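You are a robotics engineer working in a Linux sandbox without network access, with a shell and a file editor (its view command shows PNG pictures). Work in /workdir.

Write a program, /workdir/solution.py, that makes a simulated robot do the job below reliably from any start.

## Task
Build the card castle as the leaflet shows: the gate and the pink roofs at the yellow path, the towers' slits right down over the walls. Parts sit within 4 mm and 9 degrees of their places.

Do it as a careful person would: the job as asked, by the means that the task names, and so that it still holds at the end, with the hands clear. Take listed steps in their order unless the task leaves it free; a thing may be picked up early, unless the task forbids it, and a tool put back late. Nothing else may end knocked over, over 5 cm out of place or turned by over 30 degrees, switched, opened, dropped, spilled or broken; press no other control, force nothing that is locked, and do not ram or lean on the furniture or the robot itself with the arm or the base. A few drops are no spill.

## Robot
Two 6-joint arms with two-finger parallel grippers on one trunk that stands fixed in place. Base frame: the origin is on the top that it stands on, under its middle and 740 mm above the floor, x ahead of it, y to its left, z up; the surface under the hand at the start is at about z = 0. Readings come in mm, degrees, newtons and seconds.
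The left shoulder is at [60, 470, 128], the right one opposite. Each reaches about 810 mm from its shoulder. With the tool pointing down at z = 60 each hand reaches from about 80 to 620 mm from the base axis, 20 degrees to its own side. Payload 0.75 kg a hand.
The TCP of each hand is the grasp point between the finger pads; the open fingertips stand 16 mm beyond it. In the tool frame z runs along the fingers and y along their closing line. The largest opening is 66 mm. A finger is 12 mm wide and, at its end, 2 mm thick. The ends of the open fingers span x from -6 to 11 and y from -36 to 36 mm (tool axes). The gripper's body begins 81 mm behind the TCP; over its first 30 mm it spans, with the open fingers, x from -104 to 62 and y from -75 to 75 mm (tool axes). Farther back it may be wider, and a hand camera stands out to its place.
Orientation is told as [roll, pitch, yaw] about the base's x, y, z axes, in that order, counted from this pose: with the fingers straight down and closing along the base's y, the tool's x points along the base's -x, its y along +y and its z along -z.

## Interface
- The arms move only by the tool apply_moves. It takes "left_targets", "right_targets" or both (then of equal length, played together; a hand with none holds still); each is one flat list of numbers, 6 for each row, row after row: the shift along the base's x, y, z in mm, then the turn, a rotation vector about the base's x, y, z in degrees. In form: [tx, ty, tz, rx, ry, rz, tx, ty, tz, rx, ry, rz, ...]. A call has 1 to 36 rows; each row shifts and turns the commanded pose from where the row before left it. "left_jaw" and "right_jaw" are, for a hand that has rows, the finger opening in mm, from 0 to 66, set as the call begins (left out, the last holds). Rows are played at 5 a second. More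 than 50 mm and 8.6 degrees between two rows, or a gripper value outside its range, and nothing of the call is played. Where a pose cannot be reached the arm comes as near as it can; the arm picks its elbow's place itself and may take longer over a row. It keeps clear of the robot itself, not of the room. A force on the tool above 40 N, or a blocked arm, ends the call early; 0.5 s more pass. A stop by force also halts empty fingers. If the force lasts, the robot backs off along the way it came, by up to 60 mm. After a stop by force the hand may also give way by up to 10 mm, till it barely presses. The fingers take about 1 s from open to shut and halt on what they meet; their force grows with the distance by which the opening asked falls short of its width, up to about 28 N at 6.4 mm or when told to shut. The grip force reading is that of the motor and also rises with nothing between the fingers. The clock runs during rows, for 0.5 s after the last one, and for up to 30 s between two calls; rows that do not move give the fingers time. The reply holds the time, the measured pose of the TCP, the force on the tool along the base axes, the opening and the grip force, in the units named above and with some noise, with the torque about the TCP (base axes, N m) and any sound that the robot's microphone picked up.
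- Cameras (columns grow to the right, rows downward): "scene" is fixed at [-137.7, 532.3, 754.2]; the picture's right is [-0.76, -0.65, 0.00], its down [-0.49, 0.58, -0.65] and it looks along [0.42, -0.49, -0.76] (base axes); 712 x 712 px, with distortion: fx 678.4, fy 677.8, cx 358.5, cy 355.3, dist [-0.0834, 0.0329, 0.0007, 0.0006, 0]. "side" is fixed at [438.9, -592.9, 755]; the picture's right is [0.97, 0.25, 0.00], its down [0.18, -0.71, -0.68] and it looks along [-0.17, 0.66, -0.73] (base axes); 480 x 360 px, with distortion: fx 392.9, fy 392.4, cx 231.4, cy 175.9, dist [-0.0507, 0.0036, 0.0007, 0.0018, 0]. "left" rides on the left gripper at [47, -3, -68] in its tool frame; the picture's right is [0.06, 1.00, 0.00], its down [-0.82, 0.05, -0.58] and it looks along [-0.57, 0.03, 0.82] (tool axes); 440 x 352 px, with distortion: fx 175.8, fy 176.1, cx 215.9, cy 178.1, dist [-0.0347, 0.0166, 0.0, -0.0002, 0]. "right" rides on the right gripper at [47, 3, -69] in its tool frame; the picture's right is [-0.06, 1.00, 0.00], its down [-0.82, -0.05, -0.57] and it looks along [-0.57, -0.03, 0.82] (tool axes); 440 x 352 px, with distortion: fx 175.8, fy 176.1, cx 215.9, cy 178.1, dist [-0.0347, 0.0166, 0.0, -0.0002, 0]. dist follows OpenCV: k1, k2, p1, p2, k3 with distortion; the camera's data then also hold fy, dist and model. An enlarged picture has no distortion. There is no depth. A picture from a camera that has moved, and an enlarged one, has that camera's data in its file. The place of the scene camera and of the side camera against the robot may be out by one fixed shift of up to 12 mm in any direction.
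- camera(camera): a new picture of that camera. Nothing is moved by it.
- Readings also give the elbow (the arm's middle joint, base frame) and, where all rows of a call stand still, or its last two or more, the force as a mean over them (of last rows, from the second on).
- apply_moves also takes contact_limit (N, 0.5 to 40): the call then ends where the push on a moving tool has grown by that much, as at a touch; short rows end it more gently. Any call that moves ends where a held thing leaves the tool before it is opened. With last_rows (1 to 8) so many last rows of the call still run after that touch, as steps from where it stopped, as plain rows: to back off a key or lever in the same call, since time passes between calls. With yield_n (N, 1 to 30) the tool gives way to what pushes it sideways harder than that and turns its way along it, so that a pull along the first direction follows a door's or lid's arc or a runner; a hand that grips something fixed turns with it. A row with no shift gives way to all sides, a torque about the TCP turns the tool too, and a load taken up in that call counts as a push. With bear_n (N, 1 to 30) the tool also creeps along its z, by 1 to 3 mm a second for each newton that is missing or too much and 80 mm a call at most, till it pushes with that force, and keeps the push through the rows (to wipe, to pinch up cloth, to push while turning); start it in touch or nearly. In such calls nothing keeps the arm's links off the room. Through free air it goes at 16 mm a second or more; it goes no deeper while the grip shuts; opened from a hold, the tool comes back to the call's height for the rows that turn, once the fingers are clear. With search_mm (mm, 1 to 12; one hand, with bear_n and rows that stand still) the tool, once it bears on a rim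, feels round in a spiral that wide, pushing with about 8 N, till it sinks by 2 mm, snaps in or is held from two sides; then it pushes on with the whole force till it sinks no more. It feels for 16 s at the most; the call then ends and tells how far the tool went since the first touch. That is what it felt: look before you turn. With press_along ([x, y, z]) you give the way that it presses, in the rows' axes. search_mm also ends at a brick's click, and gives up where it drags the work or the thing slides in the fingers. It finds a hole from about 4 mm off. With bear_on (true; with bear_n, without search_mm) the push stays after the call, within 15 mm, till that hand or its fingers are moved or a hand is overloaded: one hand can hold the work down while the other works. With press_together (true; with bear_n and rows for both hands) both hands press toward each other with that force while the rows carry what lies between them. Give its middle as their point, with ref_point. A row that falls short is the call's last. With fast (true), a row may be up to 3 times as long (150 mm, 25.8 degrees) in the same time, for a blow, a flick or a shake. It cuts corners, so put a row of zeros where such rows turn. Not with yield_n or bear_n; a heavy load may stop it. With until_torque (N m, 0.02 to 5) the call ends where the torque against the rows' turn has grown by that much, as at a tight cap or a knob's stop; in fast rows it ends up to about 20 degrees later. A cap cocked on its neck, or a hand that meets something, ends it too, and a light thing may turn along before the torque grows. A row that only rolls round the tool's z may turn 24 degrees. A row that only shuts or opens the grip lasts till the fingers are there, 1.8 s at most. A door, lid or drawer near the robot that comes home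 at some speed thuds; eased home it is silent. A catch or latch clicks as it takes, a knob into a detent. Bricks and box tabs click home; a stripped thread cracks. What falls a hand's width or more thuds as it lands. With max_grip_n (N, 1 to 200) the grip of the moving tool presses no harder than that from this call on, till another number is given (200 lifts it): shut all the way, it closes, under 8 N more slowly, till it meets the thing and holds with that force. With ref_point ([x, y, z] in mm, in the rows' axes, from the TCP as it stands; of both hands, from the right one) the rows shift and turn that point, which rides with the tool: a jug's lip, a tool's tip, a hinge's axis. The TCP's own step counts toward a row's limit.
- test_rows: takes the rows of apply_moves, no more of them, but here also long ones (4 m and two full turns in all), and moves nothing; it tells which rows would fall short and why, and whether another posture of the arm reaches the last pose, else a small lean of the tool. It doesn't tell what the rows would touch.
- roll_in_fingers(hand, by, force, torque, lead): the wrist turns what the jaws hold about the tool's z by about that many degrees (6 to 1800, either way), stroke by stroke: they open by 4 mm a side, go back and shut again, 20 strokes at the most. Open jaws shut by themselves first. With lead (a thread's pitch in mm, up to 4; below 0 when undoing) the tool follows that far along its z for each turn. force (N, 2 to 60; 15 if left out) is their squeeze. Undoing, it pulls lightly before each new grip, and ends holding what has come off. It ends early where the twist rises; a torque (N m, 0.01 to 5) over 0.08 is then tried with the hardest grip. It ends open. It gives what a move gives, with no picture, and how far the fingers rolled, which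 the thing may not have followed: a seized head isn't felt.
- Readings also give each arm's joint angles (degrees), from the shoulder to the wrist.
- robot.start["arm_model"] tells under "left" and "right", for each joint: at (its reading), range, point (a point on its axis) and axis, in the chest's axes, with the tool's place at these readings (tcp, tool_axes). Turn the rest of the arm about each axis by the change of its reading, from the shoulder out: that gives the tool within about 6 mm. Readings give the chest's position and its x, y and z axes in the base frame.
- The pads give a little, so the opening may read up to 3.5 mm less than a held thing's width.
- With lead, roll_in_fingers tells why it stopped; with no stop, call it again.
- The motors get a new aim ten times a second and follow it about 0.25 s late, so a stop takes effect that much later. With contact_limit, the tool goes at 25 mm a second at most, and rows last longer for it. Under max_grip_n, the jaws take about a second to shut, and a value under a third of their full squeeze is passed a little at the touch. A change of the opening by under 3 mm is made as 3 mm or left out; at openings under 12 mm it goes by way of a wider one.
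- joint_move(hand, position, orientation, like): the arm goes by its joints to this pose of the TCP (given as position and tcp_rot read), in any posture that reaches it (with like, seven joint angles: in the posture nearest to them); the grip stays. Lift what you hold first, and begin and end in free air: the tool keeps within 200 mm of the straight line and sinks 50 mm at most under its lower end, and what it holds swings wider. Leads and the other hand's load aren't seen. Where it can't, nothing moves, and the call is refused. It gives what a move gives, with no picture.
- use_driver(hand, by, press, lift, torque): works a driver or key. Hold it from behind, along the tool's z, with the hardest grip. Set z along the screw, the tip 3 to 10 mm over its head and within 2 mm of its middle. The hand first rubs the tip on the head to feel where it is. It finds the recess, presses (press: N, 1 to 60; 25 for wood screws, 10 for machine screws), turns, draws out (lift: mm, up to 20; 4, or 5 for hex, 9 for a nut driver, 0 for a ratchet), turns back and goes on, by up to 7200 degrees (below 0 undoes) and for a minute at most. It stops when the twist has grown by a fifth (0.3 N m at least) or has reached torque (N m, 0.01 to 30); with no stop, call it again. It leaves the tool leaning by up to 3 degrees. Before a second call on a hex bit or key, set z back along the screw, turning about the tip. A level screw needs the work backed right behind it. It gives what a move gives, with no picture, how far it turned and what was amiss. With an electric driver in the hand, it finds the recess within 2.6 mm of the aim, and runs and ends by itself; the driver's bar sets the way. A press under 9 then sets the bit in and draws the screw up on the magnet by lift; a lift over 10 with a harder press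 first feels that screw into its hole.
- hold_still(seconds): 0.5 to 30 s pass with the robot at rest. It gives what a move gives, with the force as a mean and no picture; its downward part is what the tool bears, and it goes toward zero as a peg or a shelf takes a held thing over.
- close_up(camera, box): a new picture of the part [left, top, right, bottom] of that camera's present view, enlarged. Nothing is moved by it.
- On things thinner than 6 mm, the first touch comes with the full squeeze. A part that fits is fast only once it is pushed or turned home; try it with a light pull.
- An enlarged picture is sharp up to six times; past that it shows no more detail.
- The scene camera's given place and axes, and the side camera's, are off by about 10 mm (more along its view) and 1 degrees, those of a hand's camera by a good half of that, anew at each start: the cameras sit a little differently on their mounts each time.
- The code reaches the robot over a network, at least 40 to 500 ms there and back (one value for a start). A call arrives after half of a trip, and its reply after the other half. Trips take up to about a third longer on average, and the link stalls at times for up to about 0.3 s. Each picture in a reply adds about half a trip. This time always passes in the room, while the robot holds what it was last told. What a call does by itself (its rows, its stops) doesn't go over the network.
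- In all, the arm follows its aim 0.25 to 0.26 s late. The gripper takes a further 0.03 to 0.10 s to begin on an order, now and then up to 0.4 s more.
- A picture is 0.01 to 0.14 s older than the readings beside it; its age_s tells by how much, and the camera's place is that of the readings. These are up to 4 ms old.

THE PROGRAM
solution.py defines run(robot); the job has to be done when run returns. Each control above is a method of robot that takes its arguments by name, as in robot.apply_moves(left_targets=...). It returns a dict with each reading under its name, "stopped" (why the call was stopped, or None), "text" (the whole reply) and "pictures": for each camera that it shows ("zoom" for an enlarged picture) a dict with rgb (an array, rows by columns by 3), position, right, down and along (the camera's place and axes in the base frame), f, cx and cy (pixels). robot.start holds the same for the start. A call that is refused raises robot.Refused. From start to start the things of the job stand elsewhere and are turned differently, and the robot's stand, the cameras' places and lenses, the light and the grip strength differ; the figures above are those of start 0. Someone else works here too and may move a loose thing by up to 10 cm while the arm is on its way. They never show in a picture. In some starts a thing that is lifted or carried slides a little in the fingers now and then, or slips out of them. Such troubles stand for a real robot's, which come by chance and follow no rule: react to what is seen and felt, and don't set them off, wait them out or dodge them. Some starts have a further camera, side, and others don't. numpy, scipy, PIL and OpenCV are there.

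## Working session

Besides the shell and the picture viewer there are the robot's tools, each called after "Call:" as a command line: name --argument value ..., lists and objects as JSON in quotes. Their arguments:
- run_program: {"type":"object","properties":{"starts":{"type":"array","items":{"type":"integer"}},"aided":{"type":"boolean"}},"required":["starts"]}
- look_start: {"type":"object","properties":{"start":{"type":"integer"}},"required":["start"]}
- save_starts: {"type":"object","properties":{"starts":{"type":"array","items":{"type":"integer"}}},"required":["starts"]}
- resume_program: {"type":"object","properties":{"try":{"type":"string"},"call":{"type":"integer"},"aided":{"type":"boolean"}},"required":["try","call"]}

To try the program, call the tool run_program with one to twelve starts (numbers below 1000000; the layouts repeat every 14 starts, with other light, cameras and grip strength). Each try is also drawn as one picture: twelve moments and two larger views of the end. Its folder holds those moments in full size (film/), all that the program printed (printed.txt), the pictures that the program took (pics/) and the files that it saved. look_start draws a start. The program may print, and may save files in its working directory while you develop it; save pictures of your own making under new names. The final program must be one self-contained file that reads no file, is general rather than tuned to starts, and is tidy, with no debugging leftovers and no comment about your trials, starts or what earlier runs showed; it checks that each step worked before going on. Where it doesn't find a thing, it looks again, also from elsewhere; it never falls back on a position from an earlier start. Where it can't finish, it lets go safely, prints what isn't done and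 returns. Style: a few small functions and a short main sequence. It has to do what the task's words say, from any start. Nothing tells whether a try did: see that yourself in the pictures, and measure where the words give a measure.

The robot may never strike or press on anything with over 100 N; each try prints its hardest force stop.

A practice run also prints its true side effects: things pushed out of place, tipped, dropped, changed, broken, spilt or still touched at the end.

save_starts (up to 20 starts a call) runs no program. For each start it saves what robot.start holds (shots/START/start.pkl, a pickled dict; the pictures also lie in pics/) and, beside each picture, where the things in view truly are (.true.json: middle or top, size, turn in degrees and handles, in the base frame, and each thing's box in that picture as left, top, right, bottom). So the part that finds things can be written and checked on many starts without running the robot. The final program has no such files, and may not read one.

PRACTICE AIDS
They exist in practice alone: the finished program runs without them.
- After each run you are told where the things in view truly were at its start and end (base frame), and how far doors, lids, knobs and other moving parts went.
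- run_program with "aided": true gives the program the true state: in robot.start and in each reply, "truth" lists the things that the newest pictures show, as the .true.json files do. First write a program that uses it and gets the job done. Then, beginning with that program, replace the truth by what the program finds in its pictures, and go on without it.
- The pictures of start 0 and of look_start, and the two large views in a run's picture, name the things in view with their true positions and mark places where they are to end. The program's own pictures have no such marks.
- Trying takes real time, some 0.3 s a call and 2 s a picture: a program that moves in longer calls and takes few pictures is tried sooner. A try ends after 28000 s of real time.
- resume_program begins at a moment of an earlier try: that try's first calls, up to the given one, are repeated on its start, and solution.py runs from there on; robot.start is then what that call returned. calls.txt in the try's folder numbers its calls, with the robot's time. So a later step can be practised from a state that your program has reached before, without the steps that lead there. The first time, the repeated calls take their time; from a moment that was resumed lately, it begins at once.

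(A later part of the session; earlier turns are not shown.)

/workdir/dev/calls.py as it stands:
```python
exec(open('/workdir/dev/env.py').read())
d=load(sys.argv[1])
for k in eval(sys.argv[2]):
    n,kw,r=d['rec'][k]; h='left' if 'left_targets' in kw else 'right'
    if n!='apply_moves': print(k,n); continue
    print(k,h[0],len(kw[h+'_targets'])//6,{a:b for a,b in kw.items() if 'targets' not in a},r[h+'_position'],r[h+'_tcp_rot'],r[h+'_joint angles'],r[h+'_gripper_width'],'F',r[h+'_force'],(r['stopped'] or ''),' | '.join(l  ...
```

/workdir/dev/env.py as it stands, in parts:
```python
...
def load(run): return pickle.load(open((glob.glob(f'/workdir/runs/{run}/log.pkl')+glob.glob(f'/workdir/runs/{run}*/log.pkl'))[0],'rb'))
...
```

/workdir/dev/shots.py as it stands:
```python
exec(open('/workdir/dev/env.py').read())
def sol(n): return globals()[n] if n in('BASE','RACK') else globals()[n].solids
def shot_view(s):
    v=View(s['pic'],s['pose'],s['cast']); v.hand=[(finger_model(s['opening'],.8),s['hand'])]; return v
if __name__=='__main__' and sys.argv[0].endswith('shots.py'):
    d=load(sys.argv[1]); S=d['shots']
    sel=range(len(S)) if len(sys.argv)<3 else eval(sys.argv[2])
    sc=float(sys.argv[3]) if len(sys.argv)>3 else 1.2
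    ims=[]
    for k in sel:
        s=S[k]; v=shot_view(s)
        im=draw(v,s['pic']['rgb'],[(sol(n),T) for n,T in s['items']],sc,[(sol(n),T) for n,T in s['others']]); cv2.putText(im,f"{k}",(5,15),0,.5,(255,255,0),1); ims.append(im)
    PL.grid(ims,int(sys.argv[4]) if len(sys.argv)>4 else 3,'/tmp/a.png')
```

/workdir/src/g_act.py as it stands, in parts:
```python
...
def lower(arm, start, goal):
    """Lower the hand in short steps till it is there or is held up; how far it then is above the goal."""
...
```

```bash
cd /workdir && sed -n 176,215p runs/031_start2/log.txt | cut -c1-200; echo ------ 7; sed -n 75,135p runs/031_start7/log.txt | cut -c1-200; echo ---- 11; sed -n 28,44p runs/031_start11/log.txt | cut -c1-250; python3 dev/calls.py 031_start11 "[118,119]"
```

```text
  343    built gate 0 [-0.6   0.94  0.09  9.11 -0.25 -0.08] ([91.0, -29.0, 44.0], -90.0, 9)
  343 costs [(([ -2., 223.]), [(2.8)])]
  344 == move wall [ -2. 223.  41.] 1 [167. -92.  15.] left 2.85 -45.0 277
  346 refit wall [ 3.85 -0.58 -2.59 -1.31 -5.99  1.21] 0.75 [155, 150, 149] #110
  348 refit wall [ 0.89  0.21 -0.29 -0.03 -0.81 -0.03] 0.91 [210, 208, 209] #111
  351 gripped 32.7 3.5 [ 0.36 -0.77  1.18  0.17 -0.17  0.06]
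  353 refit wall [ 0.26  0.91  0.26 -0.09 -2.21 -0.08] 0.93 [172] #112
  353 !! TROUBLE the wall sits badly in the fingers 291
  359 refit wall [ 0.04 -0.02  0.05 -0.1  -0.    0.01] 0.91 [167] #113
  368 base [-0.15 -0.04 -0.1  -0.03 -0.02 -0.02] 0.84 370 #114
  368 base [ 0.  0.  0.  0. -0. -0.] 0.84 373 #115
  369 base [-2.68  0.38 -0.6   0.74 -0.77 -0.1 ] 0.88 362 #116
  369 refit wall [ 0.05 -0.02  0.04 -0.01 -0.01  0.02] 0.85 [243, 122, 98] #117 #118
  369    built wall 3 [-0.02  0.62  0.34 -0.16 -0.09 -0.09] ([161.0, 35.0, 44.0], 0.0, 0)
  369 refit wall [ 0.18  0.01 -0.03  0.03 -0.19  0.02] 0.74 [81, 79, 223] #119 #120
  369    built wall 2 [ 0.13  1.09  0.19  9.35  0.14 -0.01] ([221.0, -30.0, 44.0], -90.0, 9)
  369 refit gate [0.03 0.02 0.06 0.08 0.02 0.08] 0.74 [80, 189, 57] #121 #122
  369    built gate 0 [-0.62  0.97  0.15  9.09 -0.16 -0.01] ([91.0, -29.0, 44.0], -90.0, 9)
  395 base again [-1.72  0.62 -2.2   0.3  -0.23 -0.14] 0.89
  395 survey 1
  395 known blue roof [ 134. -185.   40.] [ 0.44  0.6   0.34  1.25 -0.16 -0.02] 0.82
  395 known blue roof [  31. -321.   39.] [ 0.02 -0.1  -0.29 -0.3  -0.15  0.04] 0.78
  395 known pink roof [ 140. -322.   40.] [ 0.13 -0.45 -0.61 -0.25  0.42  0.02] 0.88
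  395 known pink roof [  12. -212.   39.] [ 0.01  0.01 -0.54  0.54 -0.09  0.02] 0.86
  395 known wall [186. 186.   8.] [ 0.5  -0.52 -1.26 -0.31  0.7  -0.08] 0.62
  395 known tower [215. 288.  53.] [-0.65 -0.43 -2.05 -0.05  0.06 -0.48] 0.87
  395 known tower [ 216. -171.   56.] [-0.6  -0.28 -0.25  0.14 -0.02  0.05] 0.84
  395 known tower [311. 468.  46.] [ 1.18 -0.71 -1.68 -0.16 -0.28  0.08] 0.79
  396 known tower [ 324. -289.   26.] [-0.51 -0.26 -0.1  -0.16  0.14  0.16] 0.93
  406 study wall [183. 187.   9.] [-2.84  1.21  3.07  2.05  2.22 -0.81] 0.13 #123 #124 #125
  406 stock [('blue roof', ([ 134., -185.,   40.]), 2, None), ('blue roof', ([  31., -321.,   39.]), 0, None), ('pink roof', ([ 140., -322.,   40.]), 1, None), ('pink roof', ([  12., -212.,   39.]), 1
  406 !! TROUBLE not all parts are seen 361
  409 base [ 1.76 -0.44  2.5  -0.25  0.19  0.13] 0.82 373 #126
  409 base [ 0.01  0.03  0.04  0.01  0.01 -0.01] 0.84 377 #127
  409 base [-2.49 -0.19 -0.8   0.67 -0.75 -0.1 ] 0.82 341 #128
  409 refit wall [-0.03  0.06 -0.07 -0.04  0.04 -0.06] 0.88 [247, 128, 96] #129 #130
  409    built wall 3 [-0.07  0.59  0.27 -0.21 -0.13 -0.15] ([161.0, 35.0, 44.0], 0.0, 0)
  409 refit wall [ 0.05  0.05 -0.12 -0.04 -0.04  0.  ] 0.74 [90, 81, 216] #131 #132
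  409    built wall 2 [ 0.08  1.14  0.07  9.39  0.11 -0.  ] ([221.0, -30.0, 44.0], -90.0, 9)
  409 refit gate [-0.06 -0.03  0.01 -0.16  0.07 -0.03] 0.72 [79, 182, 50] #133 #134
------ 7
  224 == move wall [ 282. -202.   42.] 2 [121.  38.  13.] right 0.18 -30.0 164
  226 refit wall [-0.43 -0.03 -3.01  0.31  0.47 -0.04] 0.97 [232, 36, 61] #39
  228 refit wall [ 0.12 -0.28 -0.23  0.05 -0.02 -0.03] 0.96 [219, 219, 218] #40
  230 gripped 32.4 7.9 [ 1.43  0.72 -0.14  0.06 -0.19  0.11]
  232 refit wall [ 0.34 -1.18  0.15  0.   -2.09  0.09] 0.81 [147] #41
  235 refit wall [-0.04 -0.08 -0.02  0.02  0.13 -0.07] 0.77 [146] #42
  235 base [-0.09  0.83 -0.11  0.15 -0.08  0.15] 0.95 223 #43
  235 offset [0. 0. 0.]
  236 base [-0.2  -0.2   0.14  0.11 -0.08 -0.09] 0.93 188 #44
  236 refit wall [ 0.01 -0.02 -0.08 -0.02 -0.1   0.02] 0.82 [153] #45
  236   insert 20 [-1.41  0.9   3.25  0.77 -0.01  0.18] 0
  237 base [ 0.13 -0.13  0.01  0.08 -0.1  -0.06] 0.94 186 #46
  237 refit wall [ 0.03 -0.01  0.01 -0.   -0.06 -0.02] 0.81 [151] #47
  237   insert 16 [ 0.29  0.61  3.74  0.16 -0.14 -0.11] -1
  238 base [-0.12 -0.36  0.17  0.03 -0.08 -0.05] 0.95 187 #48
  238 refit wall [-0.    0.01 -0.01 -0.01  0.01  0.02] 0.81 [153] #49
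  238   insert 12 [-0.04 -0.41  1.14  0.05  0.08 -0.03] 0
  239 base [ 0.11 -0.   -0.01  0.05 -0.06 -0.03] 0.95 202 #50
  239 refit wall [ 0.33 -0.1  -0.38 -0.16 -0.95 -0.12] 0.74 [139] #51
  239   insert 8 [-0.42  0.71  1.6   0.09  0.76  0.09] -1
  240 base [-0.05  0.17  0.15  0.01 -0.04 -0.02] 0.97 207 #52
  240 refit wall [ 0.27 -0.08 -0.31 -0.13 -0.76 -0.09] 0.76 [141] #53
  240   insert 5 [-0.01  0.67 -0.86  0.17  0.86 -0.02] 0
  240 base [-0.02 -0.23  0.08 -0.01 -0.06  0.04] 0.92 183 #54
  240 refit wall [ 0.16 -0.04 -0.23 -0.11 -0.48  0.03] 0.79 [143] #55
  240   insert 2 [-0.48 -0.21  1.95  0.3   0.55  0.22] 1
  241 base [ 0.12  0.32  0.    0.   -0.06 -0.  ] 0.94 188 #56
  241 refit wall [ 0.02 -0.02 -0.04 -0.04 -0.07  0.03] 0.81 [149] #57
  241   insert 0 [-0.38 -0.66  0.11 -0.02 -0.15  0.19] 3
  244 base [ 0.13 -0.41 -0.38 -0.43  0.58  0.02] 0.9 534 #58
  244 base [-0.04 -0.06 -0.06 -0.02  0.04 -0.01] 0.89 534 #59
  244 base [-0.41  0.09  2.37  0.58 -0.65  0.01] 0.89 477 #60
  244 refit wall [   0.83   -0.27    0.16   13.5    -3.78 -179.26] 0.69 [116, 190, 80] #61 #62
  244    built wall 2 [ 0.61 -1.11  0.05 -9.28  0.04  0.  ] ([124.0, 42.0, 44.0], 79.0, 9)
  245 refit gate [ 0.04  0.07  0.03 -0.2   0.19  0.03] 0.31 [51, 62, 28] #63 #64
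  245    built gate 0 [-0.05  0.54 -0.11  8.51 -0.24  0.24] ([258.0, 15.0, 44.0], -101.0, 4)
  245 !! TROUBLE not all that is built sits in its place 198
  246 base [ 0.02 -0.09 -0.14 -0.01  0.05 -0.01] 0.89 537 #65
  247 base [-0.01 -0.   -0.01 -0.    0.   -0.  ] 0.89 536 #66
  247 base [-0.47  0.33  2.34  0.63 -0.68 -0.01] 0.89 473 #67
  247 refit wall [-0.09 -0.06 -0.05 -0.1   0.13 -0.04] 0.68 [115, 186, 80] #68 #69
  247    built wall 2 [ 0.54 -1.04  0.   -9.17  0.16 -0.03] ([124.0, 42.0, 44.0], 79.0, 9)
  273 base again [-0.29  0.82 -0.67  0.27 -0.15  0.  ] 0.83
  273 survey 1
  274 known blue roof [164. 226.  41.] [-0.35 -0.26 -0.87 -0.16  1.31 -0.06] 0.81
  274 known blue roof [276. 318.  40.] [-0.02 -0.02 -0.48  0.47  1.25 -0.08] 0.83
  274 known pink roof [172. 325.  39.] [ 0.45  0.54  0.23  0.55 -0.81 -0.13] 0.89
  274 known pink roof [292. 230.  40.] [ 0.06 -0.44 -0.05 -0.17 -0.16 -0.02] 0.87
  274 known wall [ 147. -202.   37.] [ 0.05  0.17  0.12 -0.16 -0.21  0.1 ] 0.79
  274 known wall [ 193. -202.   42.] [-0.67 -0.05  1.17  0.34 -0.48 -0.35] 0.68
  274 known gate [253.  13.  44.] [-1.09  1.16 -0.73 -0.29 -1.24 -0.21] 0.39
  274 known tower [  30. -137.   54.] [ 0.22 -0.04  0.38 -0.22 -0.22 -0.07] 0.75
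  274 known tower [ 38. 231.  55.] [-0.1   0.72 -0.5   0.32 -0.22 -0.51] 0.83
  274 known tower [  93. -332.   48.] [-0.02 -1.04 -1.88  0.09 -0.17  0.27] 0.87
  274 known tower [-48. 273.  23.] [ 0.03  0.41 -0.46 -0.2   0.14 -0.17] 0.8
  279   not wall [  95. -201.   38.] 0 0 0.04 16
  280   not wall [ 234. -201.   42.] 1 0 0.01 3
  281   not wall [307. 203.  36.] 0 0 0.12 33
  282   not wall [250.  16.  43.] 2 0 0.4 147
  282   not wall [  98. -396.   42.] 0 0 0.26 13
  283   not wall [257.  58.  42.] 0 0 0.18 66
---- 11
  165 study tower [204. 159.  54.] [-0.23 -0.01  0.02  0.03  0.16 11.2 ] 0.92 #9 #10 #11
  165 doors [(0.05839991569519043), (0.7157052755355835), (0.034023165702819824), (0.04518568515777588)]
  175 stock [('blue roof', ([ 102., -211.,   41.]), 1, None), ('blue roof', ([  -3., -327.,   40.]), 1, None), ('pink roof', ([   3., -253.,   40.]), 1, None), ('pink roof', ([  99., -296.,   41.]), 3, None), ('wall', ([ 84., 203.,  38.]), 1, None), 
  175 costs [(([ 40., 203.]), [(3.1)])]
  177 barred [([242., -27.,  84.])]
  177 costs [(([ 40., 203.]), [(12.1)])]
  177 barred [([242., -27.,  84.])]
  177 costs [(([ 40., 203.]), [(14.0)])]
  178 barred [([247., -27.,  82.])]
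  178 costs [(([ 40., 203.]), [(21.1)])]
  178 barred [([242., -27.,  84.])]
  178 costs [(([ 40., 203.]), [(23.0)])]
  178 barred [([247., -27.,  82.])]
  178 costs [(([ 40., 203.]), [(30.1)])]
  178 !! TROUBLE no gate can be taken 127
  181 base [ 0.24 -0.65  1.48 -0.19 -0.08  0.16] 0.82 548 #12
  181 base [ 0.04  0.06  0.05  0.01 -0.01  0.01] 0.82 549 #13
118 test_rows
119 test_rows
```

```bash
cd /workdir && cat > /tmp/q.py <<'EOF'
exec(open('/workdir/dev/env.py').read())
d=load('031_start11')
for k,(n,kw,r) in enumerate(d['rec'][:127]):
    if n=='test_rows': print(k,list(kw),r['text'][:900]); 
for n,kw,r in load('031_start10')['rec']:
    if n=='test_rows' and 'short' in r['text'] and 'none' not in r['text'][:60].lower(): print(r['text'][:500])
EOF
python3 /tmp/q.py | head -60; python3 dev/shots.py 031_start7 "[61,62,63,64]" 1.6
```

```text
117 ['left_targets'] every row is in reach
118 ['left_targets'] left hand would fall short: row 10, 11, 12 (row 10: the arm would meet the other arm; short by 17.0 mm and 3.0 degrees; no clear posture reaches the last pose from here; it does with the tool turned by [-14.0, 1.0, 6.0] degrees about the base axes)
119 ['left_targets'] every row is in reach
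120 ['left_targets'] left hand would fall short: row 10, 11, 12 (row 10: the arm would meet the other arm; short by 17.0 mm and 3.0 degrees; no clear posture reaches the last pose from here; it does with the tool turned by [-14.0, 1.0, 6.0] degrees about the base axes)
121 ['left_targets'] every row is in reach
122 ['left_targets'] left hand would fall short: row 10, 11, 12 (row 10: joint 5 at its end (1 is at the shoulder); short by 19.0 mm and 6.0 degrees; no clear posture reaches the last pose from here; it does with the tool turned by [-27.0, 2.0, 13.0] degrees about the base axes)
123 ['left_targets'] every row is in reach
124 ['left_targets'] left hand would fall short: row 10, 11, 12 (row 10: the arm would meet the other arm; short by 17.0 mm and 3.0 degrees; no clear posture reaches the last pose from here; it does with the tool turned by [-14.0, 1.0, 6.0] degrees about the base axes)
125 ['left_targets'] every row is in reach
126 ['left_targets'] left hand would fall short: row 10, 11, 12 (row 10: joint 5 at its end (1 is at the shoulder); short by 19.0 mm and 6.0 degrees; no clear posture reaches the last pose from here; it does with the tool turned by [-27.0, 2.0, 13.0] degrees about the base axes)
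right hand would fall short: row 12 (row 12: the arm would meet the robot's body; short by 73.0 mm and 0.0 degrees; no clear posture reaches the last pose from here; it does with the tool turned by [-25.0, 3.0, 17.0] degrees about the base axes)
```

View /tmp/a.png

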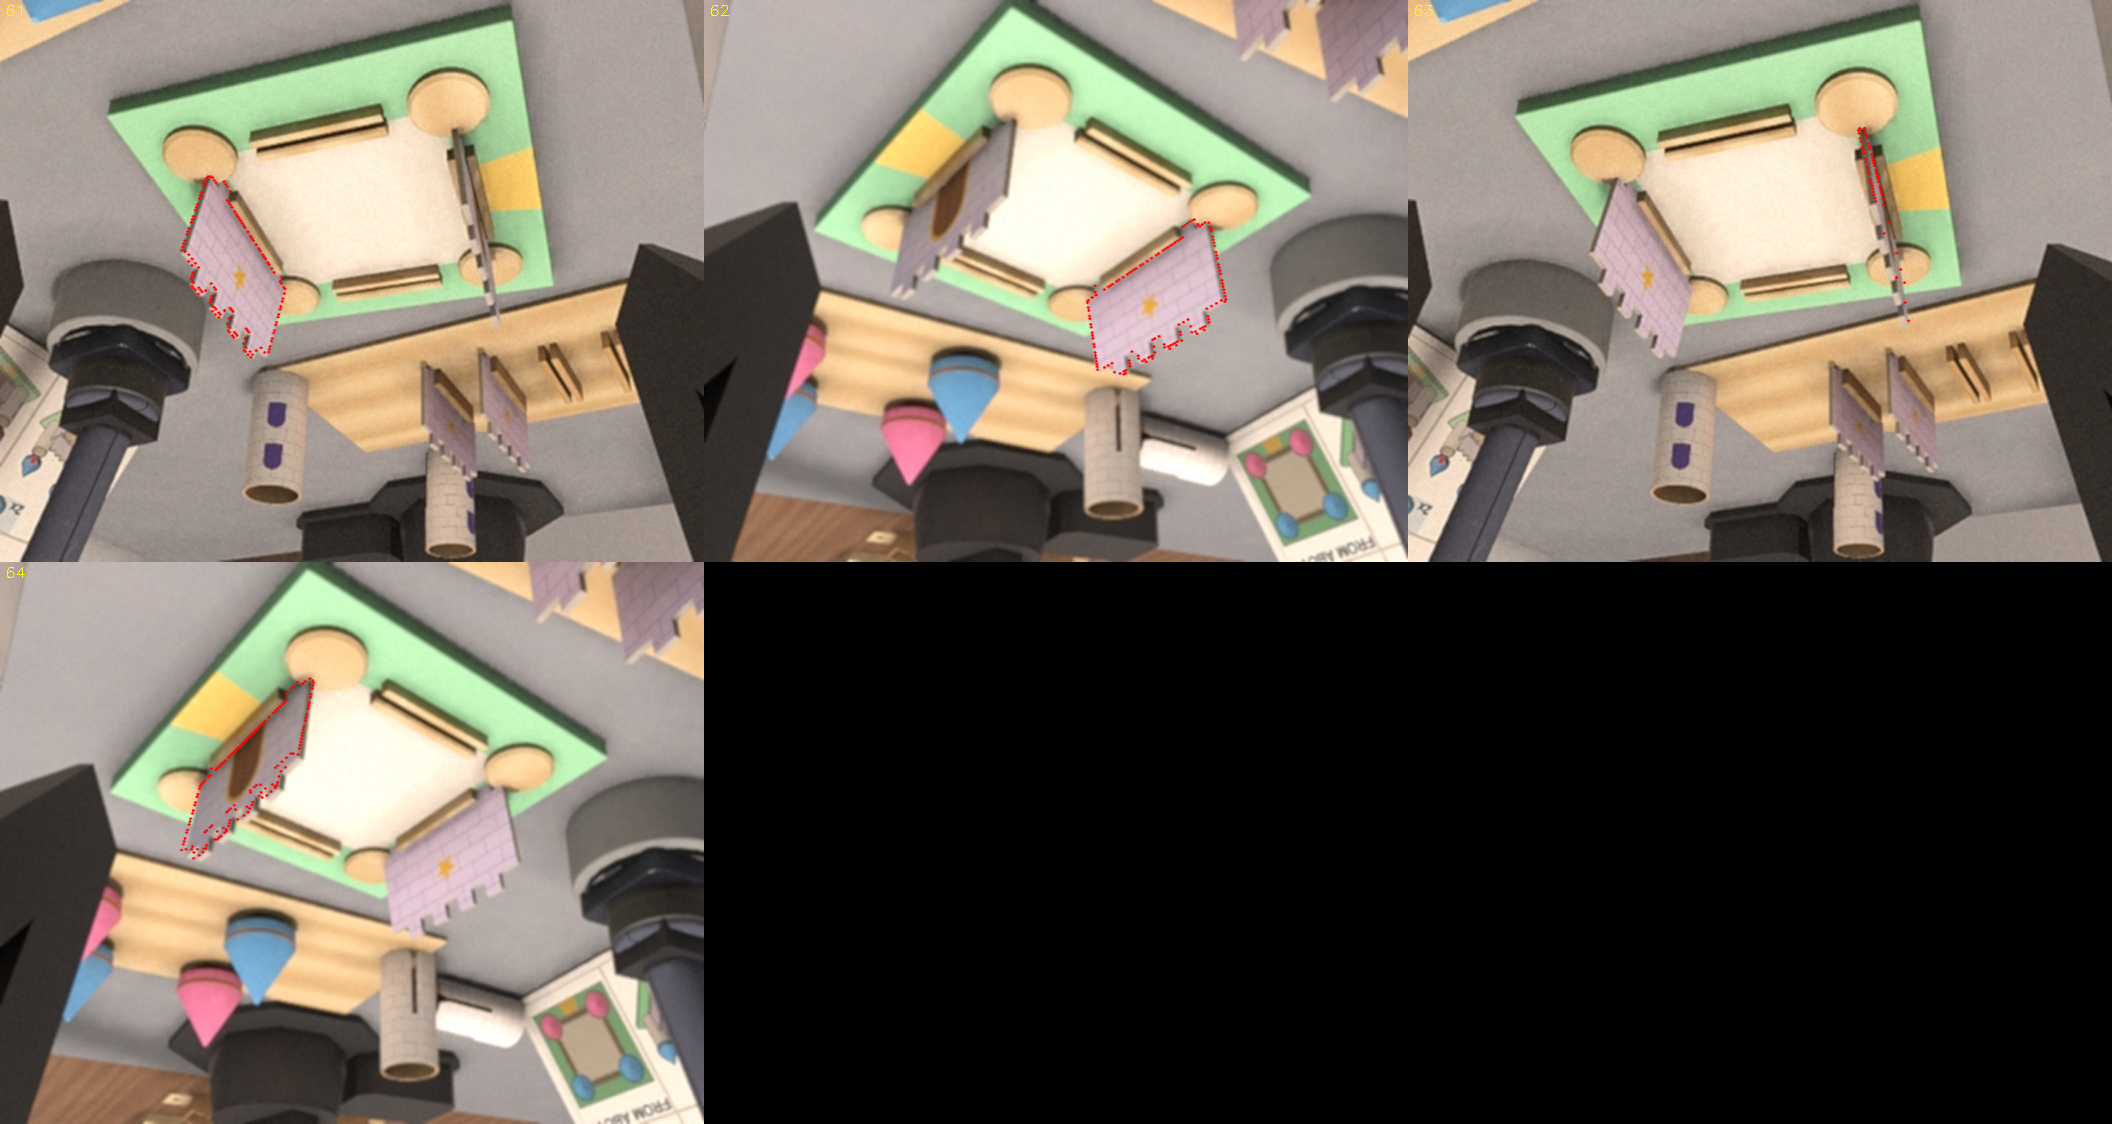

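```bash
cd /workdir && sed -n 191,282p runs/031_start5/log.txt | grep -v " base " | cut -c1-140 | tail -32; echo; sed -n 391,508p runs/031_start5/log.txt | grep -v -E " base |refit tower \[ ?-?0" | cut -c1-140; echo ---10; sed -n 286,393p runs/031_start10/log.txt | grep -v -E " base |refit tower \[ ?-?0" | cut -c1-140
```

```text
  350   insert 49.5 [ 1.08  0.36  1.82 -0.23 -0.11  0.43] 0
  352 refit tower [ 0.01 -0.01 -0.01  0.01  0.   -0.03] 0.91 [243] #152
  352   insert 49 [-0.64  0.77  0.16  0.06  0.06  0.15] 1
  354 refit tower [-0.03 -0.   -0.01  0.    0.03 -0.05] 0.92 [245] #154
  354   insert 44 [ 0.13  0.56 -0.14  0.37  0.04  0.17] 1
  356 refit tower [-0.05 -0.01 -0.01  0.    0.05 -0.06] 0.91 [244] #156
  356   insert 36 [ 0.12  0.46 -2.07  0.51  0.09  0.31] 2
  357 refit tower [-0.03  0.02 -0.02  0.02  0.03 -0.14] 0.9 [235] #158
  357   insert 36 [-0.44 -0.44  2.44 -0.07  0.01 -0.08] 0
  359 refit tower [-0.01  0.01 -0.02  0.02  0.02 -0.18] 0.87 [229] #160
  359   insert 27 [-0.69  0.9  -0.71 -0.16  0.08 -0.17] 3
  361 refit tower [ 0.07 -0.03 -0.01  0.   -0.04 -0.3 ] 0.88 [226] #162
  361   insert 18 [ 1.41 -0.71  1.69 -0.2  -0.23  0.3 ] 2
  363 refit tower [ 0.15 -0.08 -0.04 -0.01 -0.08  0.01] 0.84 [215] #164
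  363   insert 10 [-0.55  0.12  0.35 -0.2  -0.13  0.06] 2
  364 refit tower [ 0.01 -0.03 -0.02  0.   -0.01 -0.21] 0.86 [218] #166
  364   insert 6 [-1.3  -0.49  0.65 -0.05  0.15  0.2 ] 1
  366 refit tower [ 0.5   0.39  0.12  0.31 -0.38 -0.34] 0.84 [206] #168
  366   insert 3 [-0.18  0.55  0.45 -0.21  0.46  0.31] 4
  367 refit tower [ 0.36  0.43  0.13  0.35 -0.25  0.  ] 0.82 [202] #170
  367   insert 0 [-0.4   0.32 -0.22 -0.    0.25 -0.2 ] 5
  371 refit tower [-0.65 -0.21 -1.08  0.6   0.02  0.67] 0.76 [237] #174 #175
  371    built tower 7 [ 0.51 -0.27 -0.87  0.27  0.58  0.87] ([227.0, 90.0, 60.0], -175.0, 0)
  371 refit wall [-0.3  -0.95 -0.01 -6.82 -0.66  0.02] 0.77 [203, 90, 88] #176 #177
  371    built wall 3 [-0.18 -0.6   0.26  0.43  0.51  0.14] ([162.0, 86.0, 44.0], 3.0, 0)
  371 refit wall [ 0.4   0.41  0.18 -0.98  0.08  0.52] 0.57 [106, 66, 54] #178 #179
  371    built wall 2 [-0.22  0.16  0.24 -0.24 -0.51  0.53] ([231.0, 24.0, 44.0], -87.0, 0)
  371 refit wall [ 0.02  0.06 -0.01  0.04 -0.08 -0.03] 0.76 [228, 101, 90] #180 #181
  371    built wall 1 [ 0.02 -0.69  0.15  0.26  0.52  0.02] ([169.0, -44.0, 44.0], 3.0, 0)
  371 refit gate [ 1.34  0.37 -0.31 -0.02 -6.5   0.36] 0.29 [65, 71, 34] #182 #183
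  371    built gate 0 [ 0.44 -0.59  0.37  1.95  0.3   0.25] ([99.0, 17.0, 44.0], -87.0, 4)
  371 !! TROUBLE not all that is built sits in its place 340

  472 == move tower [ 221. -367.   23.] 4 [97. 82. 13.] right 4.89 -50.0 461
  480 gripped 42.6 6.3 [ 1.04 -0.22  0.92 -0.17 -0.02  0.29]
  483 slits 71.36 61.03 0 1 0
  492 refit wall [-0.1  -0.13 -0.1  -0.15 -0.01 -0.34] 0.81 [129, 28, 54] #267
  492 refit gate [-0.48  0.2  -0.03 -0.64  0.66 -0.19] 0.53 [18, 88, 1] #268
  494 slits 80.4 70.07 0 1 0
  494 offset [-0.12 -6.59 -0.  ]
  496   insert 72 [ 1.59 -2.8  -1.76 -0.21 -0.18 -0.17] 2
  498   insert 67 [-0.17  1.13  0.65  0.22 -0.24 -0.18] 2
  499   insert 62 [-1.3   0.77  0.22 -0.12 -0.04  0.13] 1
  500   insert 58 [ 0.38 -0.73 -0.29 -0.13  0.12  0.02] 2
  502   insert 54 [ 1.06  0.6   3.19  0.18 -0.13  0.27] 2
  504   insert 51 [-0.03  0.98  2.01  0.14  0.16 -0.16] 0
  506   insert 50 [-0.14  1.03  0.9   0.09 -0.04  0.22] -1
  507   insert 49.5 [ 0.12  2.32  0.99  0.38  0.04 -0.05] 0
  509   insert 49 [-0.8   0.21  0.43  0.23  0.05 -0.23] -1
  511   insert 44 [-1.41 -2.55 -3.15 -0.6   0.28 -0.06] 2
  514   insert 44 [-0.57 -2.   -3.09 -0.57  0.24  0.06] 6
  516 refit tower [ 1.36 -2.31  1.56 -0.65 -0.31 -0.46] 0.72 [123] #295
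  516   insert 44 [0.01 3.58 1.42 1.03 0.3  0.12] 1
  518   insert 36 [ 1.57  1.2  -5.14  0.17 -0.52 -0.12] 6
  520   insert 36 [ 1.77  0.28 -4.78 -0.3  -0.55 -0.34] 7
  523   insert 36 [ 0.42  0.07  0.89 -0.26 -0.07  1.11] 7
  526 refit tower [ 1.15  0.35  0.48  0.88  0.19 -1.61] 0.35 [58] #303
  526   insert 27 [ 1.24  0.28 -1.94 -0.01 -0.23 -0.08] 7
  530 slits 89.56 79.03 0 1 0
  535 refit wall [ 1.45  0.09 -0.12 -0.2   0.19  0.4 ] 0.81 [134, 23, 33] #308
  535 refit gate [-0.18  0.36  0.26 -0.11  7.45 -0.35] 0.17 [17, 14, 6] #309
  537 slits 100.04 88.58 0 1 -1
  538 offset [ 0.16 -6.59  0.  ]
  539   insert 72 [-1.87 -3.15  0.9  -0.34  0.2  -0.46] 1
  541   insert 67 [-0.11  1.15  3.52 -0.   -0.23 -0.1 ] -1
  542   insert 62 [-0.13 -0.46 -1.68 -0.33  0.03 -0.12] 0
  544   insert 58 [ 1.2  -0.29 -1.23 -0.22 -0.2  -0.1 ] 2
  545   insert 54 [ 1.15  0.92  1.59 -0.1  -0.36 -0.21] 3
  547   insert 51 [-0.37 -0.6   0.79 -0.04 -0.01  0.12] 1
  548   insert 50 [-0.39 -0.16 -0.06 -0.3   0.21 -0.12] 1
  550   insert 49.5 [ 0.02  1.01 -0.53 -0.04 -0.05 -0.28] 1
  551   insert 49 [ 0.05  1.   -0.38  0.25 -0.   -0.57] 1
  554 refit tower [ 1.01 -1.86  0.4  -0.85 -0.37  0.92] 0.78 [131] #332
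  554   insert 44 [-1.55  0.76 -4.4   0.86  0.2  -0.45] 5
  555 refit tower [ 1.3  -1.81  0.24 -0.84 -0.5   1.77] 0.59 [101] #334
  555   insert 44 [-0.51  1.16 -0.12  0.47  0.38 -1.86] 6
  557 refit tower [ 1.34 -0.36  0.3   1.2  -0.39  0.89] 0.37 [60] #336
  557   insert 36 [ 1.32 -2.18 -3.89 -0.97  0.02 -0.36] 8
  561 refit tower [ 1.11 -1.82  0.47 -0.72 -0.55  0.47] 0.42 [70] #337
  565 refit tower [ 2.58 -4.7  11.51 -5.38 -2.92  2.02] 0.8 [7, 13, 5] #338
  565 slits 113.49 101.25 0 1 0
  565 !! TROUBLE the tower sits badly in the fingers 545
---10
  408 == move tower [237. 269.  53.] 7 [249.  53.  12.] left 0.01 -20.0 364
  415 gripped 43.2 5.5 [-0.07 -0.66  2.16 -0.18  0.02  0.02]
  417 slits 94.95 16.73 0 1 -1
  421 refit wall [ 0.11  0.07 -0.17 -0.1  -0.07  0.13] 0.35 [13, 44, 1] #196
  421 refit wall [-0.08  0.12 -0.41 -0.08 -0.05  0.08] 0.52 [102, 80, 15] #197
  422 slits 122.54 22.16 0 1 -1
  423 offset [-0.15 -7.89 -0.  ]
  424   insert 72 [ 0.58  0.65  0.07 -0.2   0.11  0.13] 1
  425   insert 67 [ 1.03 -0.8   2.38 -0.25  0.07 -0.04] 1
  427   insert 62 [-1.02  0.32 -1.27  0.19  0.23  0.03] 2
  428   insert 58 [ 0.6  -0.21  0.58  0.11 -0.03  0.08] 2
  429   insert 54 [ 1.56 -1.72  4.86 -0.58 -0.43  0.24] -1
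  430   insert 51 [ 0.31 -1.47  0.27 -0.38 -0.32  0.07] -1
  432   insert 50 [-2.69  0.09 -3.45  0.4   0.29 -0.13] -1
  433   insert 50 [-3.18  0.73 -2.68 -0.02  0.25 -0.42] 6
  435 refit tower [ 2.06  3.28  1.07  2.34 -1.39 -0.05] 0.96 [263] #218
  435   insert 50 [-2.97 -3.78 -1.78 -2.37  1.11 -0.08] 5
  437 refit tower [ 2.58  2.72  0.7   1.96 -1.75  0.21] 0.94 [252] #220
  437   insert 49.5 [-2.39 -2.55 -3.57 -1.98  2.04 -0.21] 4
  438 refit tower [ 2.24  5.38  1.53  3.95 -1.41 -0.2 ] 0.95 [254] #222
  438   insert 49.5 [-2.17 -4.37 -2.61 -3.6   1.    0.14] 6
  440   insert 49.5 [-2.12 -5.71 -1.87 -3.86  0.13  0.34] 4
  443 refit tower [ 1.53 -3.57  4.1  -3.09 -0.27  1.26] 0.88 [221] #226
  443   insert 49 [-1.29  3.65 -5.02  3.23  0.32 -0.88] 3
  444 refit tower [ 1.58 -5.09  4.74 -4.37 -0.19  1.42] 0.91 [224] #228
  444   insert 49 [-1.1   4.73 -4.91  4.39  0.14 -1.33] 4
  445   insert 49 [-0.94  6.34 -4.63  4.69 -0.73 -1.26] 0
  447 slits 150.76 27.66 0 1 0
  451 refit wall [ 0.03  1.21  0.   18.11 -0.72 -0.65] 0.05 [3, 1, 10] #235
  451 refit wall [-0.1  -0.97  0.27  0.58 -0.18 -0.26] 0.89 [97, 31, 23] #236
  452 slits 178.26 35.55 0 1 0
  453 offset [-0.22 -7.89  0.  ]
  454   insert 72 [ 0.45 -0.44  1.34  0.09  0.21  0.04] 2
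  456   insert 67 [ 1.34  0.3   2.46 -0.16 -0.34  0.07] 0
  457   insert 62 [ 0.27  0.11  0.19 -0.12 -0.08  0.09] 0
  458   insert 58 [-0.74 -0.13 -0.91 -0.08  0.15 -0.11] 0
  460   insert 54 [-0.41  0.34 -2.15  0.13  0.17  0.04] 2
  461   insert 54 [ 0.31  0.23 -0.4   0.11 -0.01  0.13] 2
  462 refit tower [-2.29 -1.84  0.38 -1.5   1.93  0.38] 0.99 [254] #253
  462   insert 51 [ 0.54  1.47 -1.99  1.7  -1.99 -0.44] 4
  465 refit tower [-5.2  -2.9   0.71 -2.32  4.42  1.66] 0.95 [242] #255
  465   insert 50 [ 1.93  2.64 -1.5   2.38 -4.44 -2.23] 0
  468 refit tower [-5.72 -3.48  1.63 -2.69  5.41  4.13] 0.87 [218] #257
  468   insert 49.5 [ 5.47  1.78 -1.12  2.45 -5.76 -4.43] 1
  471 refit tower [-1.43 -1.93  0.88 -1.68  1.31  1.81] 0.31 [79] #259
  471   insert 49 [-1.19 -0.1  -0.45 -0.12  0.15  0.13] 4
  474 refit tower [-5.73  0.07  1.38  0.09  5.07  1.79] 0.82 [188] #260
  474 slits 182.53 35.55 0 1 -1
  474 !! TROUBLE the tower sits badly in the fingers 442
```

```bash
cd /workdir && cat dev/ins.py | head -40; python3 dev/ins.py 031_start10 415 475; grep -E "built (wall|gate)" runs/031_start10/log.txt | sed -n 11,14p;  grep -E "^ +(42[0-3]|45[0-3]) " runs/031_start10/log.txt | cut -c1-130
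```

```text
# insertion trace with truth: run t0 t1
exec(open('/workdir/dev/env.py').read())
import re
run=sys.argv[1]; d=load(run); S=d['shots']; t0,t1=float(sys.argv[2]),float(sys.argv[3])
L=open(glob.glob(f'/workdir/runs/{run}*/log.txt')[0]).read().split('\n'); last=None
for l in L:
    if not l.strip() or not l.split()[0].isdigit() or not t0<=int(l.split()[0])<=t1: continue
    if '#' in l and 'refit' in l: last=int(re.findall(r'#(\d+)',l)[0]); sh=re.findall(r'\] ([\d.]+) \[',l)[0]
    if 'offset' in l or '==' in l or '!!' in l: print(re.sub(' +',' ',l)[:90])
    if 'insert' in l:
        s=S[last]; P=s['items'][0][1]; kind=globals()[s['items'][0][0]]; mid=apply(P,kind.top/2*Z)
        T=[t for t in s['truth'] if 'board' not in t['name'] and 'base' not in t['name']]
        b=[t for t in s['truth'] if t['name']=='castle base']
        me=min([t for t in T if t['name'].split()[-1]==kind.name.split()[-1]],key=lambda t:np.linalg.norm(t['centre']-mid))
        oth=sorted([t for t in T if t is not me and np.linalg.norm(np.subtract(t['centre'],me['centre'])[:2])<(85 if kind is TOWER else 20)],key=lambda t:abs(wrap(2*t['yaw'])))
        f=lambda t:"%d,%d,%d y%d t%d"%(*t['centre'],t['yaw'],t['tilt'])
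        print(re.sub(' +',' ',l)[1:].replace('insert ','')[:62],'#%d'%last,sh,'|',f(me),'|',' | '.join(map(f,oth)))
 423 offset [-0.15 -7.89 -0. ]
424 72 [ 0.58 0.65 0.07 -0.2 0.11 0.13] 1 #202 0.96 | 250,64,132 y179 t0 | 185,63,44 y-2 t9 | 249,-8,44 y-92 t0
425 67 [ 1.03 -0.8 2.38 -0.25 0.07 -0.04] 1 #204 0.94 | 250,65,125 y179 t0 | 185,63,44 y-2 t9 | 249,-8,44 y-92 t0
427 62 [-1.02 0.32 -1.27 0.19 0.23 0.03] 2 #206 0.95 | 252,65,124 y179 t0 | 185,63,44 y-2 t9 | 249,-8,44 y-92 t0
428 58 [ 0.6 -0.21 0.58 0.11 -0.03 0.08] 2 #208 0.95 | 251,65,118 y179 t0 | 185,63,44 y-2 t9 | 249,-8,44 y-92 t0
429 54 [ 1.56 -1.72 4.86 -0.58 -0.43 0.24] -1 #210 0.96 | 250,66,110 y179 t1 | 185,63,44 y-1 t10 | 249,-8,44 y-92 t0
430 51 [ 0.31 -1.47 0.27 -0.38 -0.32 0.07] -1 #212 0.97 | 251,66,111 y179 t1 | 185,63,44 y-1 t9 | 249,-8,44 y-92 t0
432 50 [-2.69 0.09 -3.45 0.4 0.29 -0.13] -1 #214 0.97 | 254,62,114 y179 t1 | 185,63,44 y-2 t9 | 249,-8,44 y-92 t0
433 50 [-3.18 0.73 -2.68 -0.02 0.25 -0.42] 6 #216 0.93 | 254,61,113 y179 t0 | 185,63,44 y-2 t9 | 249,-8,44 y-92 t1
435 50 [-2.97 -3.78 -1.78 -2.37 1.11 -0.08] 5 #218 0.96 | 253,64,112 y179 t2 | 185,65,43 y-2 t14 | 249,-8,44 y-92 t1
437 49.5 [-2.39 -2.55 -3.57 -1.98 2.04 -0.21] 4 #220 0.94 | 252,60,114 y179 t2 | 185,63,44 y-2 t10 | 249,-8,44 y-92 t0
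438 49.5 [-2.17 -4.37 -2.61 -3.6 1. 0.14] 6 #222 0.95 | 253,61,113 y179 t4 | 185,64,43 y-2 t12 | 249,-8,44 y-92 t0
440 49.5 [-2.12 -5.71 -1.87 -3.86 0.13 0.34] 4 #224 0.96 | 253,62,112 y179 t4 | 185,65,43 y-2 t13 | 249,-8,44 y-92 t0
443 49 [-1.29 3.65 -5.02 3.23 0.32 -0.88] 3 #226 0.88 | 252,56,115 y180 t3 | 184,58,44 y-2 t0 | 249,-8,44 y-92 t0
444 49 [-1.1 4.73 -4.91 4.39 0.14 -1.33] 4 #228 0.91 | 252,56,114 y-180 t5 | 184,57,44 y-1 t2 | 249,-8,44 y-92 t0
445 49 [-0.94 6.34 -4.63 4.69 -0.73 -1.26] 0 #230 0.91 | 252,54,114 y-180 t5 | 184,56,44 y-2 t4 | 249,-9,44 y-91 t0
 453 offset [-0.22 -7.89 0. ]
454 72 [ 0.45 -0.44 1.34 0.09 0.21 0.04] 2 #241 0.96 | 251,65,131 y179 t0 | 184,56,44 y-1 t4 | 249,-9,44 y-91 t0
456 67 [ 1.34 0.3 2.46 -0.16 -0.34 0.07] 0 #243 0.98 | 250,64,125 y179 t1 | 184,56,44 y-1 t4 | 249,-9,44 y-91 t0
457 62 [ 0.27 0.11 0.19 -0.12 -0.08 0.09] 0 #245 0.97 | 251,64,122 y179 t1 | 184,56,44 y-1 t4 | 249,-9,44 y-91 t0
458 58 [-0.74 -0.13 -0.91 -0.08 0.15 -0.11] 0 #247 0.98 | 252,65,119 y179 t0 | 184,56,44 y-1 t4 | 249,-9,44 y-91 t0
460 54 [-0.41 0.34 -2.15 0.13 0.17 0.04] 2 #249 0.96 | 252,64,116 y179 t0 | 184,56,44 y-1 t4 | 249,-9,44 y-91 t0
461 54 [ 0.31 0.23 -0.4 0.11 -0.01 0.13] 2 #251 0.98 | 251,64,114 y179 t1 | 184,56,44 y-1 t4 | 249,-9,44 y-91 t0
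462 51 [ 0.54 1.47 -1.99 1.7 -1.99 -0.44] 4 #253 0.99 | 252,65,113 y179 t3 | 184,55,44 y-1 t6 | 249,-9,44 y-91 t0
465 50 [ 1.93 2.64 -1.5 2.38 -4.44 -2.23] 0 #255 0.95 | 253,61,112 y-179 t6 | 184,53,44 y-1 t11 | 249,-9,44 y-91 t0
468 49.5 [ 5.47 1.78 -1.12 2.45 -5.76 -4.43] 1 #257 0.87 | 250,60,111 y-177 t7 | 184,52,43 y-1 t14 | 248,-9,44 y-91 t1
471 49 [-1.19 -0.1 -0.45 -0.12 0.15 0.13] 4 #259 0.31 | 250,56,111 y-179 t7 | 184,51,44 y-1 t14 | 244,-9,44 y-91 t8
 474 !! TROUBLE the tower sits badly in the fingers 442
  407    built wall 3 [ 0.8  -0.12  0.23 -0.07 -8.86 -0.07] ([185.0, 63.0, 44.0], -2.0, 9)
  407    built wall 2 [-0.26  0.14  0.13 -0.23 -0.24 -0.  ] ([249.0, -8.0, 44.0], -92.0, 0)
  407    built wall 1 [ 0.22 -0.62  0.31  0.03 -0.27 -0.2 ] ([181.0, -72.0, 44.0], -2.0, 0)
  408    built gate 0 [ 0.02  0.19  0.07  0.22  0.06 -0.06] ([118.0, -5.0, 44.0], -92.0, 0)
  420 base [-1.32  1.51 -0.03 -0.02  0.01  0.13] 0.83 226 #194
  421 base [ 1.45 -1.26  0.51  0.05  0.13 -0.21] 0.65 163 #195
  421 refit wall [ 0.11  0.07 -0.17 -0.1  -0.07  0.13] 0.35 [13, 44, 1] #196
  421 refit wall [-0.08  0.12 -0.41 -0.08 -0.05  0.08] 0.52 [102, 80, 15] #197
  422 refit tower [ 0.06 -0.13 -0.16 -0.04 -0.08  0.22] 0.95 [246] #198
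  422 slits 122.54 22.16 0 1 -1
  422 refit tower [-0.01  0.   -0.02  0.04 -0.02  2.95] 0.94 [241] #199
  423 base [-1.74 -0.08 -1.24  0.05  0.03 -0.  ] 0.94 251 #200
  423 offset [-0.15 -7.89 -0.  ]
  450 base [-0.23  0.08 -0.63 -0.01 -0.01 -0.13] 0.84 195 #233
  451 base [-0.18 -0.11  0.51 -0.06  0.06  0.05] 0.84 224 #234
  451 refit wall [ 0.03  1.21  0.   18.11 -0.72 -0.65] 0.05 [3, 1, 10] #235
  451 refit wall [-0.1  -0.97  0.27  0.58 -0.18 -0.26] 0.89 [97, 31, 23] #236
  452 refit tower [ 0.03 -0.03  0.13 -0.05  0.06 -0.03] 0.97 [244] #237
  452 slits 178.26 35.55 0 1 0
  453 refit tower [-0.    0.    0.01  0.    0.01 -0.  ] 0.98 [247] #238
  453 base [-1.34  0.3  -0.69  0.03  0.02 -0.06] 0.96 257 #239
  453 offset [-0.22 -7.89  0.  ]
```

```bash
cd /workdir && python3 dev/shots.py 031_start10 "[196,208,212,216,218,226,235,253,257]" 1.5
```

```text
(no output)
```

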